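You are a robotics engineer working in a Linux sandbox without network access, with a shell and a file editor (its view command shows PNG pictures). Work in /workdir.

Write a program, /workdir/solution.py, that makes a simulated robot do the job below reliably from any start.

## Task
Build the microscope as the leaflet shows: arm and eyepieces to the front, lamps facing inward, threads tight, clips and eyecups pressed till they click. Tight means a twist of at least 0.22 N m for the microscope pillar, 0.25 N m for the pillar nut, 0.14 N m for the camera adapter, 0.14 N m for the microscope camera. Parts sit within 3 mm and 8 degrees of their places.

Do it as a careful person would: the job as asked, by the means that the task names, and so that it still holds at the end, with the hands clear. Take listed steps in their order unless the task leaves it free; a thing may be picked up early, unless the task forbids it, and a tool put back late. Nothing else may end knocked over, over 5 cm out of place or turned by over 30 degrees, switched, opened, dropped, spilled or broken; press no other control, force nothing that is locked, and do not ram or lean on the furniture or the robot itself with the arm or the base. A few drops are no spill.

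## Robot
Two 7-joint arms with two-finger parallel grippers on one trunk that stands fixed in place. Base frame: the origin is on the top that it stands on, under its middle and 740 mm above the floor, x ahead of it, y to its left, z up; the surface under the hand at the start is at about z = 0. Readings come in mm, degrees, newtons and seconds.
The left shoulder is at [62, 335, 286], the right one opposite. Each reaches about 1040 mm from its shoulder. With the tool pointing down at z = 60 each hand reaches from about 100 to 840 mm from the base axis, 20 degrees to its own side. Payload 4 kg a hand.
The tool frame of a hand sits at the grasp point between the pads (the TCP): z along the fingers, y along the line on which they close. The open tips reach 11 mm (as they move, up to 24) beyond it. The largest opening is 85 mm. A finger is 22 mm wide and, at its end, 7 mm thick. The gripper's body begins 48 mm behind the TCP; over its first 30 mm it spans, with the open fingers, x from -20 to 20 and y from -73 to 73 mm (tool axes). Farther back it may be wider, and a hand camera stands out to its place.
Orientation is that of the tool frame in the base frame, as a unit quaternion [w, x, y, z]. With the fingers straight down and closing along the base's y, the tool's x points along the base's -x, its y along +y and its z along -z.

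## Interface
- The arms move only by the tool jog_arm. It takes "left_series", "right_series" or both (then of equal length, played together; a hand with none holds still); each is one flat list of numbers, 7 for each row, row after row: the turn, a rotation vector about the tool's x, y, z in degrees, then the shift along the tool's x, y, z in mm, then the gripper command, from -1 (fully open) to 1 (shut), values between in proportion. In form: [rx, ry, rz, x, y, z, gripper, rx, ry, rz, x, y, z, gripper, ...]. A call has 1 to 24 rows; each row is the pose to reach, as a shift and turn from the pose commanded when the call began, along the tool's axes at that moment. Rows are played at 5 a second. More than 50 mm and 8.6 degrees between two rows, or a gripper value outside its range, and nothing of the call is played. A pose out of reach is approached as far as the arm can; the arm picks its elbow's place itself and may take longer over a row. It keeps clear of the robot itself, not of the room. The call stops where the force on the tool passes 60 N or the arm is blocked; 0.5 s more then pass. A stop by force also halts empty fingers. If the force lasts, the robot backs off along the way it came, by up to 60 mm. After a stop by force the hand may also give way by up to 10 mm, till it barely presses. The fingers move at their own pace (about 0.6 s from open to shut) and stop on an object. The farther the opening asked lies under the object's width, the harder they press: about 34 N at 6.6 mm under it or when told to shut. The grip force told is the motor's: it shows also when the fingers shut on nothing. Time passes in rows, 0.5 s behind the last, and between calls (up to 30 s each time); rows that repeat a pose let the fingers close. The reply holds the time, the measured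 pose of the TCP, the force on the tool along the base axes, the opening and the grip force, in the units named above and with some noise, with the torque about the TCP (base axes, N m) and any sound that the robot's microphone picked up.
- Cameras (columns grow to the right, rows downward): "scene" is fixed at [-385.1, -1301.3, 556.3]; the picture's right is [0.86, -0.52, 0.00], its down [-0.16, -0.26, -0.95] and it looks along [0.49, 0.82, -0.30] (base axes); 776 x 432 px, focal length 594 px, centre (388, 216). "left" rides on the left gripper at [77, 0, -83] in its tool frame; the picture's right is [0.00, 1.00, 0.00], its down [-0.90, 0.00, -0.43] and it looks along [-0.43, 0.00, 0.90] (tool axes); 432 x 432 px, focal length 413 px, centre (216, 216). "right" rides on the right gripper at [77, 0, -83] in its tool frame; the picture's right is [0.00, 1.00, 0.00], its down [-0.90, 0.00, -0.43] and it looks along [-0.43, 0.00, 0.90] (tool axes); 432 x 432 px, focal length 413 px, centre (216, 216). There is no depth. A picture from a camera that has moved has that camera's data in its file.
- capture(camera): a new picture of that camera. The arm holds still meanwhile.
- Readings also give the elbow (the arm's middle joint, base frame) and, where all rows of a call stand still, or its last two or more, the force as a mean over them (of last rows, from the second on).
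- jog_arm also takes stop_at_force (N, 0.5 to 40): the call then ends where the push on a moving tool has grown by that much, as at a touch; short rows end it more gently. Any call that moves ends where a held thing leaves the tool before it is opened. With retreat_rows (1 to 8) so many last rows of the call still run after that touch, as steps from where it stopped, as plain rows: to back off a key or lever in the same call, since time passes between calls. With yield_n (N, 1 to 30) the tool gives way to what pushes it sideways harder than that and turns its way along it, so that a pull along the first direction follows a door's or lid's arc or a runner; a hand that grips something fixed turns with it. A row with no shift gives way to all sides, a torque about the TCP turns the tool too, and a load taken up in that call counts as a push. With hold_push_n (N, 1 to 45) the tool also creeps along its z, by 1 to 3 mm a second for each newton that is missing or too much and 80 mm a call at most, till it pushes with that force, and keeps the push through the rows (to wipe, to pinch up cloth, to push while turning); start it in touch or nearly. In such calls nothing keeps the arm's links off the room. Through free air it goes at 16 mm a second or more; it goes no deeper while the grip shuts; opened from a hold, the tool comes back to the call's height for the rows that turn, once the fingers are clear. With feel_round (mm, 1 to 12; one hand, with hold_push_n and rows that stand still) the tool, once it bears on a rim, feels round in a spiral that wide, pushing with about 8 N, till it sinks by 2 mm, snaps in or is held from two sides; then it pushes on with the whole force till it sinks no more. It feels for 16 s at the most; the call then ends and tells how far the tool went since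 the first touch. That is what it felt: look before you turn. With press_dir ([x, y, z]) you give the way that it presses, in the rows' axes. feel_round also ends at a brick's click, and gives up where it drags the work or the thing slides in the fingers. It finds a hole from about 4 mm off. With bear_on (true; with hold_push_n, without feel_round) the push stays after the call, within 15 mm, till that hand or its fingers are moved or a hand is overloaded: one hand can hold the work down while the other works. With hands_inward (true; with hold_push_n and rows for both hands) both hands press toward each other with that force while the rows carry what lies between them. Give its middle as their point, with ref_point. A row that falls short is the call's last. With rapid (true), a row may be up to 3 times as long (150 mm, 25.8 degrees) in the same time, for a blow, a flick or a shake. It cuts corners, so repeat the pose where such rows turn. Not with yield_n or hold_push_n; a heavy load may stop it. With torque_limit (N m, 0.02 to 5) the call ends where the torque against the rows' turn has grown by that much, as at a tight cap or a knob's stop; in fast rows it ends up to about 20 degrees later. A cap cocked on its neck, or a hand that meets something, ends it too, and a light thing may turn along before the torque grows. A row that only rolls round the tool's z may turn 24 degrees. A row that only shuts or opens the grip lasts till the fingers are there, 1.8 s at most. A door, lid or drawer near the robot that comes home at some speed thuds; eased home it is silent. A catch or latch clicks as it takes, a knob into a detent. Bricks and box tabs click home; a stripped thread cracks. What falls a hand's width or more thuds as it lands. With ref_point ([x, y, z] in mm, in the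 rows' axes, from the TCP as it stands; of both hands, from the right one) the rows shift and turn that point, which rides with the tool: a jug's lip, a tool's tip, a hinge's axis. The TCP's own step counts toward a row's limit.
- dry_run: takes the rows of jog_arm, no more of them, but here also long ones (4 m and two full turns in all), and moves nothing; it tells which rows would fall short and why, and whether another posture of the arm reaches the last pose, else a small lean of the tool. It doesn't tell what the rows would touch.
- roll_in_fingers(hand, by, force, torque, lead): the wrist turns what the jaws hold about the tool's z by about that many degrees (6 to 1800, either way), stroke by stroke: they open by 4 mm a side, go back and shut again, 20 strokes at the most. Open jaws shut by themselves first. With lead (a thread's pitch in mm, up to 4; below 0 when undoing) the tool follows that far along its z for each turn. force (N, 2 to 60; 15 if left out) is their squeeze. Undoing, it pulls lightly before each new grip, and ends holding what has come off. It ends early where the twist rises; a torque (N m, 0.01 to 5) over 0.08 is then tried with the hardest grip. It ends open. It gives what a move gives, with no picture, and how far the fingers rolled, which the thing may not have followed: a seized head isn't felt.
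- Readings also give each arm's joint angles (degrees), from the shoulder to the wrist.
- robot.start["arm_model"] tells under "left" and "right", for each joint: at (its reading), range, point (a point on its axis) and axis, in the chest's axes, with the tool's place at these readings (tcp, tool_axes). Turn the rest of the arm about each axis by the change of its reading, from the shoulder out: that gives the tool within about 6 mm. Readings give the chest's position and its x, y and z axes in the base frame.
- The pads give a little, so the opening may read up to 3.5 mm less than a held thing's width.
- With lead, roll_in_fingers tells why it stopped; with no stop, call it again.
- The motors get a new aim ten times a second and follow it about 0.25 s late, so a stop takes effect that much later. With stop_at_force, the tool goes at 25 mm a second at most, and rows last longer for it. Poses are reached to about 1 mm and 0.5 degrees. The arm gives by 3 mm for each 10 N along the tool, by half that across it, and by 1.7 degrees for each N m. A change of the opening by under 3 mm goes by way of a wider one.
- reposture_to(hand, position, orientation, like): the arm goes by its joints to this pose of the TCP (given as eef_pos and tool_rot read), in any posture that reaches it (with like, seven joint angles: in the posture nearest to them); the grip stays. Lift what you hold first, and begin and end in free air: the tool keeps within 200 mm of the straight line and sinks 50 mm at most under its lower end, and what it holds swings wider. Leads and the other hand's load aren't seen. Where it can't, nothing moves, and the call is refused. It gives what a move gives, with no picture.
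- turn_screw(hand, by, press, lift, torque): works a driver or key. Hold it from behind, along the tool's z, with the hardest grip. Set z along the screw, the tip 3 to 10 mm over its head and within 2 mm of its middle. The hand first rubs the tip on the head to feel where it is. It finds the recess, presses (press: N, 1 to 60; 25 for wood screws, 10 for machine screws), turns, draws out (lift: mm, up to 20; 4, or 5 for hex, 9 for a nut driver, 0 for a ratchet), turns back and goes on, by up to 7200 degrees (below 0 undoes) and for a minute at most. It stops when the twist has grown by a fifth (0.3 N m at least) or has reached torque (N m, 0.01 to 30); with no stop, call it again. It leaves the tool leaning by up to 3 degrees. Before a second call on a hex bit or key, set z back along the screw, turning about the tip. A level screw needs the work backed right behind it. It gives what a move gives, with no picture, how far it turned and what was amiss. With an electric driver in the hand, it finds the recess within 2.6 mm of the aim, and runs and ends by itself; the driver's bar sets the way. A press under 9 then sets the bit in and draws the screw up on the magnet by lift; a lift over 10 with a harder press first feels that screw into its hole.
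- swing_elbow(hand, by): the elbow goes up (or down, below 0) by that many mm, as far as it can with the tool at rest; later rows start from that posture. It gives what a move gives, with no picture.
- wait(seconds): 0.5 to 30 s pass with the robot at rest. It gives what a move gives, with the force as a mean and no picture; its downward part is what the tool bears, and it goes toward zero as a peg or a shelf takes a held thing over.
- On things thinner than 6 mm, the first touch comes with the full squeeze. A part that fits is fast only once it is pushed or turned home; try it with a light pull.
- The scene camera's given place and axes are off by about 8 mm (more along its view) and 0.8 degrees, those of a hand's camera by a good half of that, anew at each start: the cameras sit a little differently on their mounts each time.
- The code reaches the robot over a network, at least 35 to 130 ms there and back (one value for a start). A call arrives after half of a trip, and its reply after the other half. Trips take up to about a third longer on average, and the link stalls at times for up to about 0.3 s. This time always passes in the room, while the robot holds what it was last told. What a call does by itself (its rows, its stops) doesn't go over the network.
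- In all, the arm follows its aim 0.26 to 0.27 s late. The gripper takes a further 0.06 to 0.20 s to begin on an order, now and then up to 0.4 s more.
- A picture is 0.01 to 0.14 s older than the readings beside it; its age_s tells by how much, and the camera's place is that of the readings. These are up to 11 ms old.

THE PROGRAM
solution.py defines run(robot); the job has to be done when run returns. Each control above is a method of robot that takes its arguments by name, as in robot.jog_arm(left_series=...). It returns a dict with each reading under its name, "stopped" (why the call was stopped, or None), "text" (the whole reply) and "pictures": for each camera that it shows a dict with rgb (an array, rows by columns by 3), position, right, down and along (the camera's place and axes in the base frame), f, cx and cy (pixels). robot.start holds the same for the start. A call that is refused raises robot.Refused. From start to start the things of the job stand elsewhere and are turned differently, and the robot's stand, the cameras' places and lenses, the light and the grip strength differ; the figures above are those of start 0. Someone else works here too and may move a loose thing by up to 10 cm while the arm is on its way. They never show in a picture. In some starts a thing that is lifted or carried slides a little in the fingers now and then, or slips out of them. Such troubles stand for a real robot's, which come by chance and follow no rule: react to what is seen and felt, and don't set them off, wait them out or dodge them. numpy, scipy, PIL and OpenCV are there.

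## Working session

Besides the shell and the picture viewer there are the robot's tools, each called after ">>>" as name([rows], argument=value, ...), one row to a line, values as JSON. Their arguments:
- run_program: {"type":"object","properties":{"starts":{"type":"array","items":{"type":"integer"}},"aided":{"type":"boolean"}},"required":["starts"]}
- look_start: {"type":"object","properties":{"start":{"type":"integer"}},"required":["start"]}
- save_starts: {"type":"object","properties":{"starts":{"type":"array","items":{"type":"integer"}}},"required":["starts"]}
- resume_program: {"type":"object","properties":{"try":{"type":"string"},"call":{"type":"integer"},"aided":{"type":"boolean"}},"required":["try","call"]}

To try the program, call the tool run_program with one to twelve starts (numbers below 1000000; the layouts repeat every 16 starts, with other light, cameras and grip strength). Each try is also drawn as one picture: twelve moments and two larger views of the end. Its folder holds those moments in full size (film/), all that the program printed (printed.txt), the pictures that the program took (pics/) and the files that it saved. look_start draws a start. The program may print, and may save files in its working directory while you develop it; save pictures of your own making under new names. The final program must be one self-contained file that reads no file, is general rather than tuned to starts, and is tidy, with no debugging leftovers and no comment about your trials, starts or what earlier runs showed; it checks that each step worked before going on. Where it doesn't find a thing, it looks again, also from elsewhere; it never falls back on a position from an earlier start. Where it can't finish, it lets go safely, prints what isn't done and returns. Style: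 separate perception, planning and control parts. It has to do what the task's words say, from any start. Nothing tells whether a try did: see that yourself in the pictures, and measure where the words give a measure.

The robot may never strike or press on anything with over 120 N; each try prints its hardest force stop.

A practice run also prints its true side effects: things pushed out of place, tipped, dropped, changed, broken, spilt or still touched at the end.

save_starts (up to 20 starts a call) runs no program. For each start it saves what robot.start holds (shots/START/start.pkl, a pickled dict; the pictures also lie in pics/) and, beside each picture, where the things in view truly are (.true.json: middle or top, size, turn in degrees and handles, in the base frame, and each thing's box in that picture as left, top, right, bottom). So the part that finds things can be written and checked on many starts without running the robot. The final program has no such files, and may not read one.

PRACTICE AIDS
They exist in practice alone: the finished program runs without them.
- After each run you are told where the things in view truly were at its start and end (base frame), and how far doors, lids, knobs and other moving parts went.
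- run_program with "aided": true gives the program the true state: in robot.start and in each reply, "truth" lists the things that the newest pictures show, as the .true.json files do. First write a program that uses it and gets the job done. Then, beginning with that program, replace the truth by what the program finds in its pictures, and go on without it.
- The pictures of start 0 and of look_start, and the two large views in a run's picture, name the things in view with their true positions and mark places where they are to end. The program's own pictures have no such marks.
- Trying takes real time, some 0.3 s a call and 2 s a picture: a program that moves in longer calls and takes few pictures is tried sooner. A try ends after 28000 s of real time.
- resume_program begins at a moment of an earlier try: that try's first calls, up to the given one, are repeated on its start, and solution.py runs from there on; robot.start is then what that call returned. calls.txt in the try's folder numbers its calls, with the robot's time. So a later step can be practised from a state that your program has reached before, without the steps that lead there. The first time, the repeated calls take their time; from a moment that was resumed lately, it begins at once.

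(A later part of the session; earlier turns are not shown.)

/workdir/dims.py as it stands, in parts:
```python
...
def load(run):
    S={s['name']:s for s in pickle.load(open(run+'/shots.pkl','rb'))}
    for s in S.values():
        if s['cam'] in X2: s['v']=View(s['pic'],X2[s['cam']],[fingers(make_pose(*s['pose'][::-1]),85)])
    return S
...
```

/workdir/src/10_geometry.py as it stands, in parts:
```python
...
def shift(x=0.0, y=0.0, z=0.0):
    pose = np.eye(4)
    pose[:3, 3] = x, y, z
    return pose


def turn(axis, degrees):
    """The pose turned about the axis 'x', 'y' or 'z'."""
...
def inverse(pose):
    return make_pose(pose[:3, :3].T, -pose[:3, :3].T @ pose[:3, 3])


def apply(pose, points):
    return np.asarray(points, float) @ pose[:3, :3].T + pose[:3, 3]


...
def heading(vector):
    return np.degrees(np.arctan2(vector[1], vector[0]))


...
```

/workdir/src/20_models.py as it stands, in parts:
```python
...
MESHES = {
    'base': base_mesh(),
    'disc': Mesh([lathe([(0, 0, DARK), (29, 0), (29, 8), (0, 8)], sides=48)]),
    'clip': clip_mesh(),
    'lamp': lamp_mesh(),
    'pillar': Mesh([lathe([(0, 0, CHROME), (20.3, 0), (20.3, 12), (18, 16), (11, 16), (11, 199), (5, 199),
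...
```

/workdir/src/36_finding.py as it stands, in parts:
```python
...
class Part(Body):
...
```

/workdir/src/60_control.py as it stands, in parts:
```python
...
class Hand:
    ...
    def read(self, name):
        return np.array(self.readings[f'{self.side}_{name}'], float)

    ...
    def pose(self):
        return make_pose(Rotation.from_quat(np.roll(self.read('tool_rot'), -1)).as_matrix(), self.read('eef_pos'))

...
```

View /workdir/tmp/a.png

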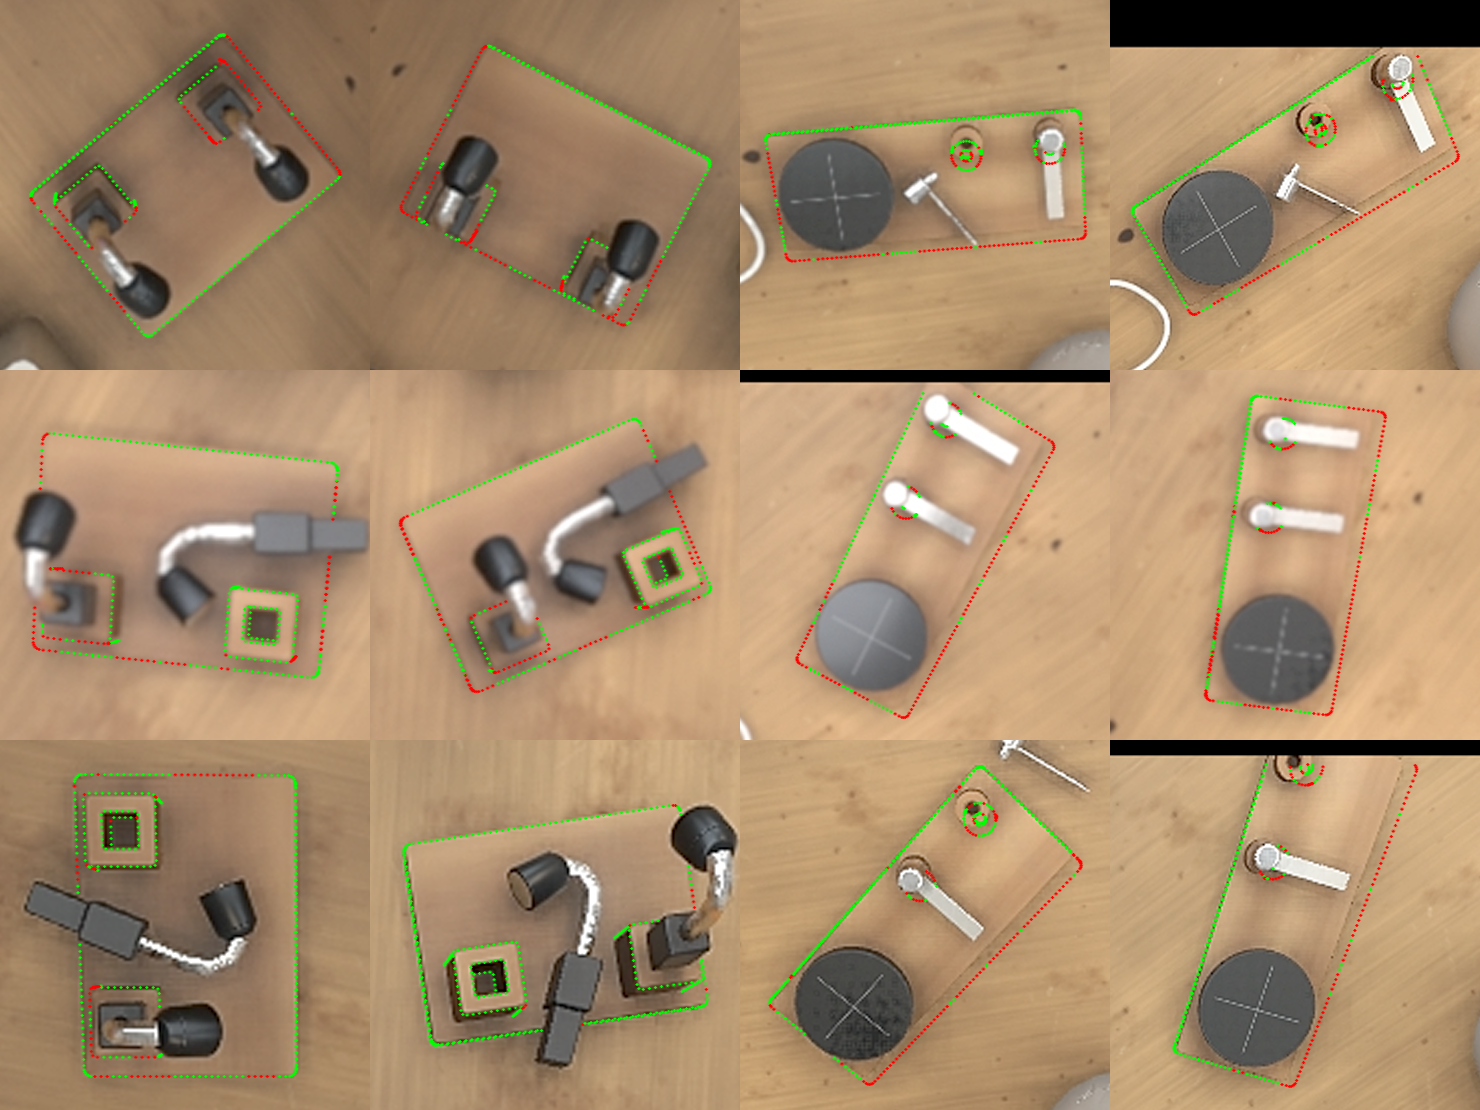

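```bash
cd /workdir && cat > tmp/t.py <<'E'
exec(open('/workdir/dev.py').read())
for n in (0,1,2,3,4,6,10,11,15):
    F=[Part(MESHES[k],p,k) for k,p,q in pickle.load(open(f'tmp/parts_{n}.pkl','rb'))]
    d=[p for p in F if p.kind=='disc'][0]; c=sorted([p for p in F if p.kind=='clip'],key=lambda p:np.linalg.norm(p.pose[:2,3]-d.pose[:2,3]))
    R=shift(*d.pose[:2,3])@turn('z',heading(c[0].pose[:2,3]-c[1].pose[:2,3])-90)
    print(n,[apply(inverse(R),p.pose[:3,3]) for p in c],[round(p.pose[2,3],1) for p in F if p.kind=='lamp'],[round(p.lean,1) for p in F if p.kind=='lamp'])
E
python3 tmp/t.py
```

```text
0 [array([ 20.64, -67.9 ,   6.44]), array([  20.64, -109.8 ,    6.32])] [np.float64(3.5), np.float64(11.9)] [np.float64(3.1), np.float64(90.8)]
1 [array([ 19.5 , -68.1 ,   6.11]), array([  19.5 , -110.19,    6.76])] [np.float64(3.6), np.float64(3.5)] [np.float64(2.9), np.float64(3.3)]
2 [array([ 19.92, -67.98,   6.23]), array([  19.92, -109.91,    6.17])] [np.float64(3.5), np.float64(3.4)] [np.float64(3.1), np.float64(3.2)]
3 [array([ 20.2 , -67.89,   6.17]), array([  20.2 , -109.96,    5.98])] [np.float64(3.7), np.float64(3.5)] [np.float64(3.3), np.float64(3.1)]
4 [array([ 20.33, -68.02,   6.32]), array([  20.33, -109.86,    6.22])] [np.float64(3.1), np.float64(3.2)] [np.float64(2.9), np.float64(3.0)]
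6 [array([ 19.73, -68.12,   6.52]), array([  19.73, -110.06,    6.46])] [np.float64(3.4), np.float64(3.0)] [np.float64(3.0), np.float64(3.1)]
10 [array([ 19.47, -67.92,   6.28]), array([  19.47, -110.06,    6.41])] [np.float64(3.0), np.float64(10.5)] [np.float64(3.7), np.float64(89.7)]
11 [array([ 19.86, -68.1 ,   6.22]), array([  19.86, -110.23,    6.44])] [np.float64(3.6), np.float64(3.0)] [np.float64(3.1), np.float64(2.9)]
15 [array([ 20.13, -68.14,   6.3 ]), array([  20.13, -110.1 ,    6.26])] [np.float64(3.0), np.float64(3.6)] [np.float64(3.7), np.float64(3.4)]
```

```bash
cd /workdir && cat runs/01[0-9]_start2/printed.txt runs/02[0-6]_start2/printed.txt | grep -E "^==|inhand|  fit|after|aim|grip [0-9]" | sed 's/  */ /g' | awk '/^==/{printf "\n%s", $0; next}{printf " |%s", $0}' | sed 's/ 0\. / 0 /g; s/-0\. /0 /g' | cut -c1-330 | head -30
```

```text
== stage disc right cost 0.29 tilt 0 | fit [ 0 0 0.] [0 0.2 0 ] 0.7 | grip 57.0 31.4 [0.12 0.14 0.13] off [0.08 0.05 0.24] | inhand [-0.56 -0.18 -0.65 0.74 -0.44 0 ] 0.63 | hover inhand [-0.88 -0.1 -0.93 0.74 -0.54 0 ] 0.71 57.0 | after [0.41 0.71 0.31 0 0. 0 ] 0.64
== first clip right cost 0.22 tilt 0 | fit [0 0 0.37] [-0.12 1.05 0 ] 0.81 | grip 11.8 32.2 [-0.25 -0.13 0.39] off [-0.07 0.27 0.52] | inhand [-0.49 0.37 -0.57 -0.11 0.16 0.09] 0.54 | hover inhand [-0.31 -0.27 0.03 -0.04 0.34 -0.02] 0.55 11.8 | after [-0.05 0.18 -0.33 0 0 -0.08] 0.84
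== second clip right cost 0.31 tilt 0 | fit [0 0 0.3] [0.56 0.28 0 ] 0.66 | grip 12.2 31.5 [ 0.13 0.09 -0.07] off [ 0.67 0.32 -1.98] | inhand [-0.61 0.01 -0.03 -0.01 -0.4 -0.07] 0.6 | hover inhand [-0.4 0.42 0.18 0.01 -0.58 -0.22] 0.68 12.2 | after [-0.2 0.23 -0.15 0 0 -0.15] 0.79
== first lamp left cost 2.04 tilt 15 | fit [0.22 0.21 0.16] [-0.09 1. 0.05] 0.58 | grip 16.0 32.2 [-0.1 -0.77 -0.18] off [-0.02 -0.09 -0.24] | inhand [ 0.76 -0.2 0.42 -0.02 0.37 0.17] 0.65 | hover inhand [ 0.98 -0.05 0.22 -0.11 0.38 -0.11] 0.59 16.0 | after [ 1.11 0.5 -0.16 0 0 -0.08] 0.6
== second lamp left cost 0.83 tilt 15 | fit [ 0.16 -0.1 0.1 ] [-1.1 1.03 0.04] 0.63 | grip 15.9 31.6 [0.33 0.15 0.09] off [ 0.47 -1.22 -0.76] | inhand [ 0.69 -1.31 0.79 0.05 0.73 0.17] 0.65 | hover inhand [ 1.3 -0.26 0.28 0.02 -0.16 0.08] 0.6 15.9 | after [ 0.62 -0.04 -0.61 0 0. 0.15] 0.65
== pillar left cost 0.0 tilt 0 | fit [0 0 -0.] [ 0.59 0.62 0 ] 0.66 | grip 21.9 31.7 [ 0.13 0.02 -0.06] off [-0.19 0.02 -0.12] | inhand [-0.75 -0.08 0.08 -0.06 -0.14 0 ] 0.71 | hover inhand [-0.81 0.04 0.24 -0.11 -0.12 0 ] 0.78 21.9 | after [ 0.27 -0.21 -1.13 0 0. 0 ] 0.72
== riser sleeve right cost 2.9 tilt 45 | fit [0 0 0.] [-0.35 0.62 0 ] 0.64 | grip 32.8 31.9 [0.13 0.14 0.73] off [-0.76 -0.36 0.85] | inhand [ 0.04 0.37 -0.33 -0.22 -0.18 0 ] 0.81 | hover inhand [-0.04 0.3 -0.29 -0.04 -0.06 0 ] 0.88 32.8 | after [-0.41 0.93 -0.7 0 0 0 ] 0.88
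== focus arm right cost 0.68 tilt 0 | fit [0 0 0.04] [0.41 0.37 0 ] 0.57 | grip 68.0 31.4 [-0.54 -0.28 0.41] off [-0.46 0.39 -0.15] | inhand [ 0.18 -0.4 -0.31 -0.73 -0.09 -0.02] 0.4 | hover inhand [-0.15 0.06 -0.42 -0.37 -0.11 -0.03] 0.46 68.0 | after [-0.52 0.25 -0.24 0 0 0.07] 0.5
== collar right cost 0.46 tilt 0 | fit [0 0 -0.] [-0.04 0.24 0 ] 0.69 | grip 38.1 31.9 [ 0.02 -0.08 0.02] off [-0.11 -0.13 0.1 ] | inhand [-1.42 -0.22 -1.47 -0.87 1.02 0 ] 0.75 | hover inhand [-1.25 -0.82 -1.43 -0.72 0.82 0 ] 0.7 38.1 | after [ 0.91 -0.22 -0.37 0 0 0 ] 0.8
== pillar nut right cost 0.34 tilt 0 | fit [0 0 0.] [-0.58 0.01 0 ] 0.89 | grip 40.2 31.6 [-0.05 -0.24 0.06] off [0.27 0.28 0.02] | inhand [-0.97 -0.78 -0.67 0.16 -0.42 0 ] 0.38 | hover inhand [-1.4 -0.82 0.34 0.22 -0.2 0 ] 0.34 40.2 | after [-0.01 0.55 0.24 0 0 0 ] 0.67
== zoom body right cost 0.0 tilt 0 | fit [0 0 0.] [ 0.22 0.41 0 ] 0.59 | grip 58.3 31.8 [ 0.24 -0.59 -0.27] off [ 0.33 -0.22 0.04] | inhand [-1.11 -0.21 -0.96 -0.39 0 0 ] 0.58 | hover inhand [-0.44 -0.88 -1.35 -0.48 -0.03 0 ] 0.54 58.3 | after [ 0.63 -0.14 0.1 0 0. 0 ] 0.14
== viewing head right cost 0.37 tilt 0 | fit [ 0 0 -0.02] [ 0.38 0.08 0 ] 0.58 | grip 31.7 32.2 [ 0.49 0.14 -0.07] off [ 0.09 -0.13 0.14] | inhand [-0.11 -0.63 -0.74 -0.35 0.47 -0.16] 0.67 | hover inhand [-0.91 -0.38 -0.83 -0.42 0.57 -0.1 ] 0.61 31.7 | after [ 0.06 -0.09 -0.17 0 0 -0.03] 0.09
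== relay lens left cost 0.91 tilt 15 | fit [ 0 0 0.] [ 0.09 -0.19 0 ] 0.68 | grip 19.5 31.8 [-0.09 0.01 0.16] off [ 0.25 -1.36 -0.49] | inhand [ 1.38 -0.48 0.14 -0.23 -0.78 0 ] 0.63 | hover inhand [ 0.65 0.13 0.15 0.07 -0.38 0 ] 0.62 19.5 | after [-1.79 -0.03 -0.2 0 0 0 ] 0.27
== camera adapter right cost 0.51 tilt 0 | fit [0 0 0.] [ 0.15 0.49 0 ] 0.75 | grip 33.8 31.9 [-0.35 0.06 0.14] off [-0.25 0.39 0.39] | inhand [-0.83 -0.02 -0.16 0.15 0.71 0 ] 0.67 | hover inhand [-0.63 0.15 0.24 -0.02 1.1 0 ] 0.69 33.8
== zoom body right cost 0.0 tilt 0 | fit [0 0 -0.] [ 0.14 0.39 0 ] 0.61 | grip 58.4 32.2 [-1.28 0.39 0.42] off [-0.87 -0.32 0.44] | inhand [-0.97 -0.07 -1.12 -0.39 -0.06 0 ] 0.58 | hover inhand [-0.35 -0.63 -0.95 -0.3 -0.06 0 ] 0.51 58.4 | after [-1.4 -0.24 -0.96 0 0. 0 ] 0.67
== viewing head right cost 0.32 tilt 0 | fit [0 0 0.02] [ 0.39 0.17 0 ] 0.56 | grip 30.5 31.8 [-0.29 -0.15 -0.28] off [ 0.22 -0.59 -0.16] | inhand [-0.26 -0.3 -1.45 0.12 -0.04 -0.5 ] 0.64 | hover inhand [-0.61 0.37 -1.17 -0.05 0.09 -0.42] 0.57 30.5 | after [-0.81 -0.23 -1.13 0 0 -0.27] 0.6
== relay lens left cost 0.91 tilt 15 | fit [ 0 0 0.] [-0.22 0.14 0 ] 0.68 | grip 19.5 31.9 [-0.08 0.04 0.88] off [-0.98 1.02 0.32] | inhand [-0.51 1.16 -0.15 0.78 -0.16 0 ] 0.66 | hover inhand [0.27 0 0.02 0.57 0.17 0 ] 0.65 19.5 | after [-0.27 0.41 -0.15 0 0 0 ] 0.86
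== camera adapter right cost 0.51 tilt 0 | fit [0 0 0.] [-0.03 0.51 0 ] 0.75 | grip 33.7 31.8 [ 0 -0.01 0.06] off [ 0.23 -0.49 0.89] | inhand [-0.31 0.73 -0.49 0.11 0.73 0 ] 0.64 | hover inhand [-0.34 0.16 -0.28 0.07 1.19 0 ] 0.71 33.7 | after [ 0.27 0.28 -0.05 0 0 0 ] 0.08 | after [-0.59 0.49 -0.72 0 0 0 ] 0.72
== camera right cost 0.0 tilt 0 | fit [0 0 0.43] [-0.62 0.49 0 ] 0.65 | grip 47.9 31.4 [0.05 0.08 0.13] off [-0.07 0.97 -0.65] | inhand [ 0.88 -0.61 -0.81 -0.16 0.01 0.12] 0.7 | hover inhand [-0.71 0.08 -0.5 -0.08 0.44 -0.12] 0.74 47.9 | after [ 0.38 1.43 -2.24 0 0 -4.8 ] 0.81
== first eyepiece left cost 0.32 tilt 0 | fit [ 0 0 -0.] [ 0.41 0.07 0 ] 0.58 | grip 29.5 31.8 [0.04 0.03 0.54] off [ 0.68 -0.96 -0.11] | inhand [ 1.11 0.75 -1.15 0.5 -0.15 0 ] 0.52 | hover inhand [ 1.46 1.12 -1.46 0.42 -0.31 0 ] 0.49 29.5 | after [ 1.13 -0.24 0.01 0 0. 0 ] 0.43
== second eyepiece left cost 0.29 tilt 0 | fit [ 0 0 0.] [-0.23 -0.35 0 ] 0.57 | grip 29.7 32.1 [0.17 0.18 0.26] off [-0.7 0.68 -0.51] | inhand [-0.25 1.07 -1.17 0.58 0.15 0 ] 0.48 | hover inhand [ 1.04 1.31 -1.23 0.65 -0.33 0 ] 0.52 29.7 | after [ 0.59 2.01 0.68 0 0 0 ] 0.46
== first eyecup left cost 0.58 tilt 0
== first eyecup right cost 1.38 tilt 25 | fit [ 0 0. -0.] [-1.15 0.77 0 ] 0.43 | grip 35.6 31.6 [-0.1 0 0.14] off [ 0.67 0.42 -0.94] | inhand [ 0.34 -0.1 0.39 -0.39 1.33 0 ] 0.46 | hover inhand [ 0.56 0.18 1.09 -0.34 1.48 0 ] 0.49 35.6 | after [-0.62 -0.58 0.96 0 0 0 ] 0.1
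== second eyecup right cost 0.55 tilt 0 | fit [0 0 -0.] [-0.18 1.02 0 ] 0.4 | grip 35.0 31.7 [0.2 0.24 0.02] off [ 0.18 -0.08 0.02] | inhand [ 1.36 0.08 1.05 0.41 -0.49 0 ] 0.44 | hover inhand [ 1.72 -0.2 1.1 0.04 1.93 0 ] 0.44 35.0 | after [ 0.28 -0.45 0.11 0 0. 0 ] 0.21
== first eyepiece left cost 0.32 tilt 0 | fit [ 0 0 -0.] [ 0.47 0.32 0 ] 0.58 | grip 29.5 31.7 [ 0 -0.2 0.3] off [-0.01 0.55 0.99] | inhand [-0.15 1.49 -0.97 0.59 -0.14 0 ] 0.49 | hover inhand [ 1.57 0.86 -1.6 0.45 -0.59 0 ] 0.5 29.5 | aimed [ 1.04 -1.62 29.33 -0.21 -0.09 0.14] F [-0.38 -0.04 -0.1 ] T [0. 0.03 0.05] w 29.5  | af
== second eyepiece left cost 0.29 tilt 0 | fit [ 0 0 0.] [-0.26 -0.06 0 ] 0.55 | grip 29.5 31.5 [0.16 0.25 0.04] off [ 0.02 -0.48 -0.11] | inhand [ 0.58 0.82 -1.58 0.61 0.33 0 ] 0.49 | hover inhand [ 0.81 1.24 -1.36 0.62 -0.01 0 ] 0.48 29.5 | aimed [ 1.24 0.26 29.41 0.26 -0.43 0.42] F [ 0.04 -0.25 -0.12] T [-0.01 0.02 -0.01] w 2
== first eyecup right cost 1.38 tilt 25 | fit [0 0 -0.] [-1.62 1.13 0 ] 0.43 | grip 35.6 31.9 [-0.89 0.51 2.51] off [ 0.53 0.17 -1.1 ] | inhand [ 0.66 0.45 0.56 0.03 -0.04 0 ] 0.47 | hover inhand [ 0.23 0.27 -0.12 -0.1 1.24 0 ] 0.49 35.6 | aimed [ 0.56 0.84 10.1 -0.32 -0.13 -0.13] F [ 0.31 -0.09 -0.11] T [-0.04 0.02 0 ] w 35.6  
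```

```bash
cd /workdir && cat x1.py | head -60; grep -E "down|press|hover \[" runs/010_start2/printed.txt runs/011_start2/printed.txt -h | sed 's/  */ /g' | cut -c1-150 | head -40
```

```text
def aim(x,st):
    k,p,inhand,goal=x.held; h=x.h[k]; hd=x.built['viewing head']; vs=[]
    for d in (75,40):
        h.glide(goal@shift(z=st.depth+d)@inverse(inhand)); vs.append(h.look([Body(p.mesh,h.pose@inhand)])); x.keep(f'aim_{x.r.n}',vs[-1],width=h.width,inhand=inhand,kind=p.kind)
    oth=[q for q in x.built.values() if q is not hd and q.pose[2,3]>200]
    f=fit_pose(hd,vs,[1.5,1.5,.3,0,0,3],oth,pivot=hd.pose); d=f.pose@inverse(hd.pose)
    print('  head',to_twist(inverse(hd.pose)@f.pose),f.support,'goal',to_twist(inverse(goal)@d@goal))
    for n in x.built:
        if x.built[n].pose[2,3]>190 and n not in('collar','pillar nut'): x.built[n].pose=d@x.built[n].pose
    goal=d@goal; x.held=(k,p,inhand,goal)
    T=goal@shift(z=st.depth+5)@inverse(inhand); h.glide(T); h.settle(T); x.f0=h.rest(); x.where('aimed')
def run(robot):
    x=X(robot,'/workdir/runs/023_start2/d_cam.pkl'); x.f0=np.array([0,0,-.5]); N=('head','zoom','arm','eye')
    x.parts.append(mk('eyecup',479.2,-171.6))
    for n in ('first eyepiece','second eyepiece'):
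        st=S[n]; x.pick(st); x.hover(st); aim(x,st); seat(x,st,3,4); truth(x,*N); x.release(st); x.save('d_'+n[:3])
    for n in ('first eyecup','second eyecup'):
        st=S[n]; x.pick(st,sides=('right',)); x.hover(st); aim(x,st); x.down(st.depth+8,3)
        for f in (4,7,10,13,16):
            t=x.press(f)
            if t[2]<.3: break
        truth(x,*N); x.release(st); x.save('dc_'+n[:3])
    x.travel('right',x.parkpose('right'))
 st=S['stage disc']; x.pick(st,[0],['left']); x.hover(st); x.down(20,4); print(x.rd['text']); x.release(st); x.save('s1')
 hover [ 0.01 -0.11 14.8 -0.4 -0.36 0.36] F [ 0.1 -0.43 0.07] T [ 0.01 -0.05 0.02] w 57.0 
 down4 True [-0.63 -0.18 0.4 -0.26 -0.55 0.13] F [2.41 1.46 0.26] T [-0.01 -0.07 0. ] w 57.0 
 hover [ 0.14 0.44 19.4 0.11 0.04 0.5 ] F [-0.18 -0.33 -0.37] T [ 0.02 -0.01 0.01] w 11.8 
 down3 True [ 0.53 -0.22 1.6 0.37 0.02 0.5 ] F [-0.16 2.73 1.38] T [ 0.07 0.01 -0.02] w 11.8 
 press8 [ 0.6 0.01 0.6 0.41 -0.09 0.5 ] F [-0.66 2.86 7.49] T [ 0.05 0.03 -0.01] w 11.8 ['snap']
 press15 [ 0.66 0.03 0.1 0.46 -0.19 0.5 ] F [-1.8 1.69 13.56] T [ 0.05 0.05 -0.02] w 11.8 
 press25 [ 0.9 0.3 -0.8 0.41 -0.09 0.5 ] F [-3.4 -1.36 24.69] T [-0.03 0.14 -0.01] w 11.8 
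```

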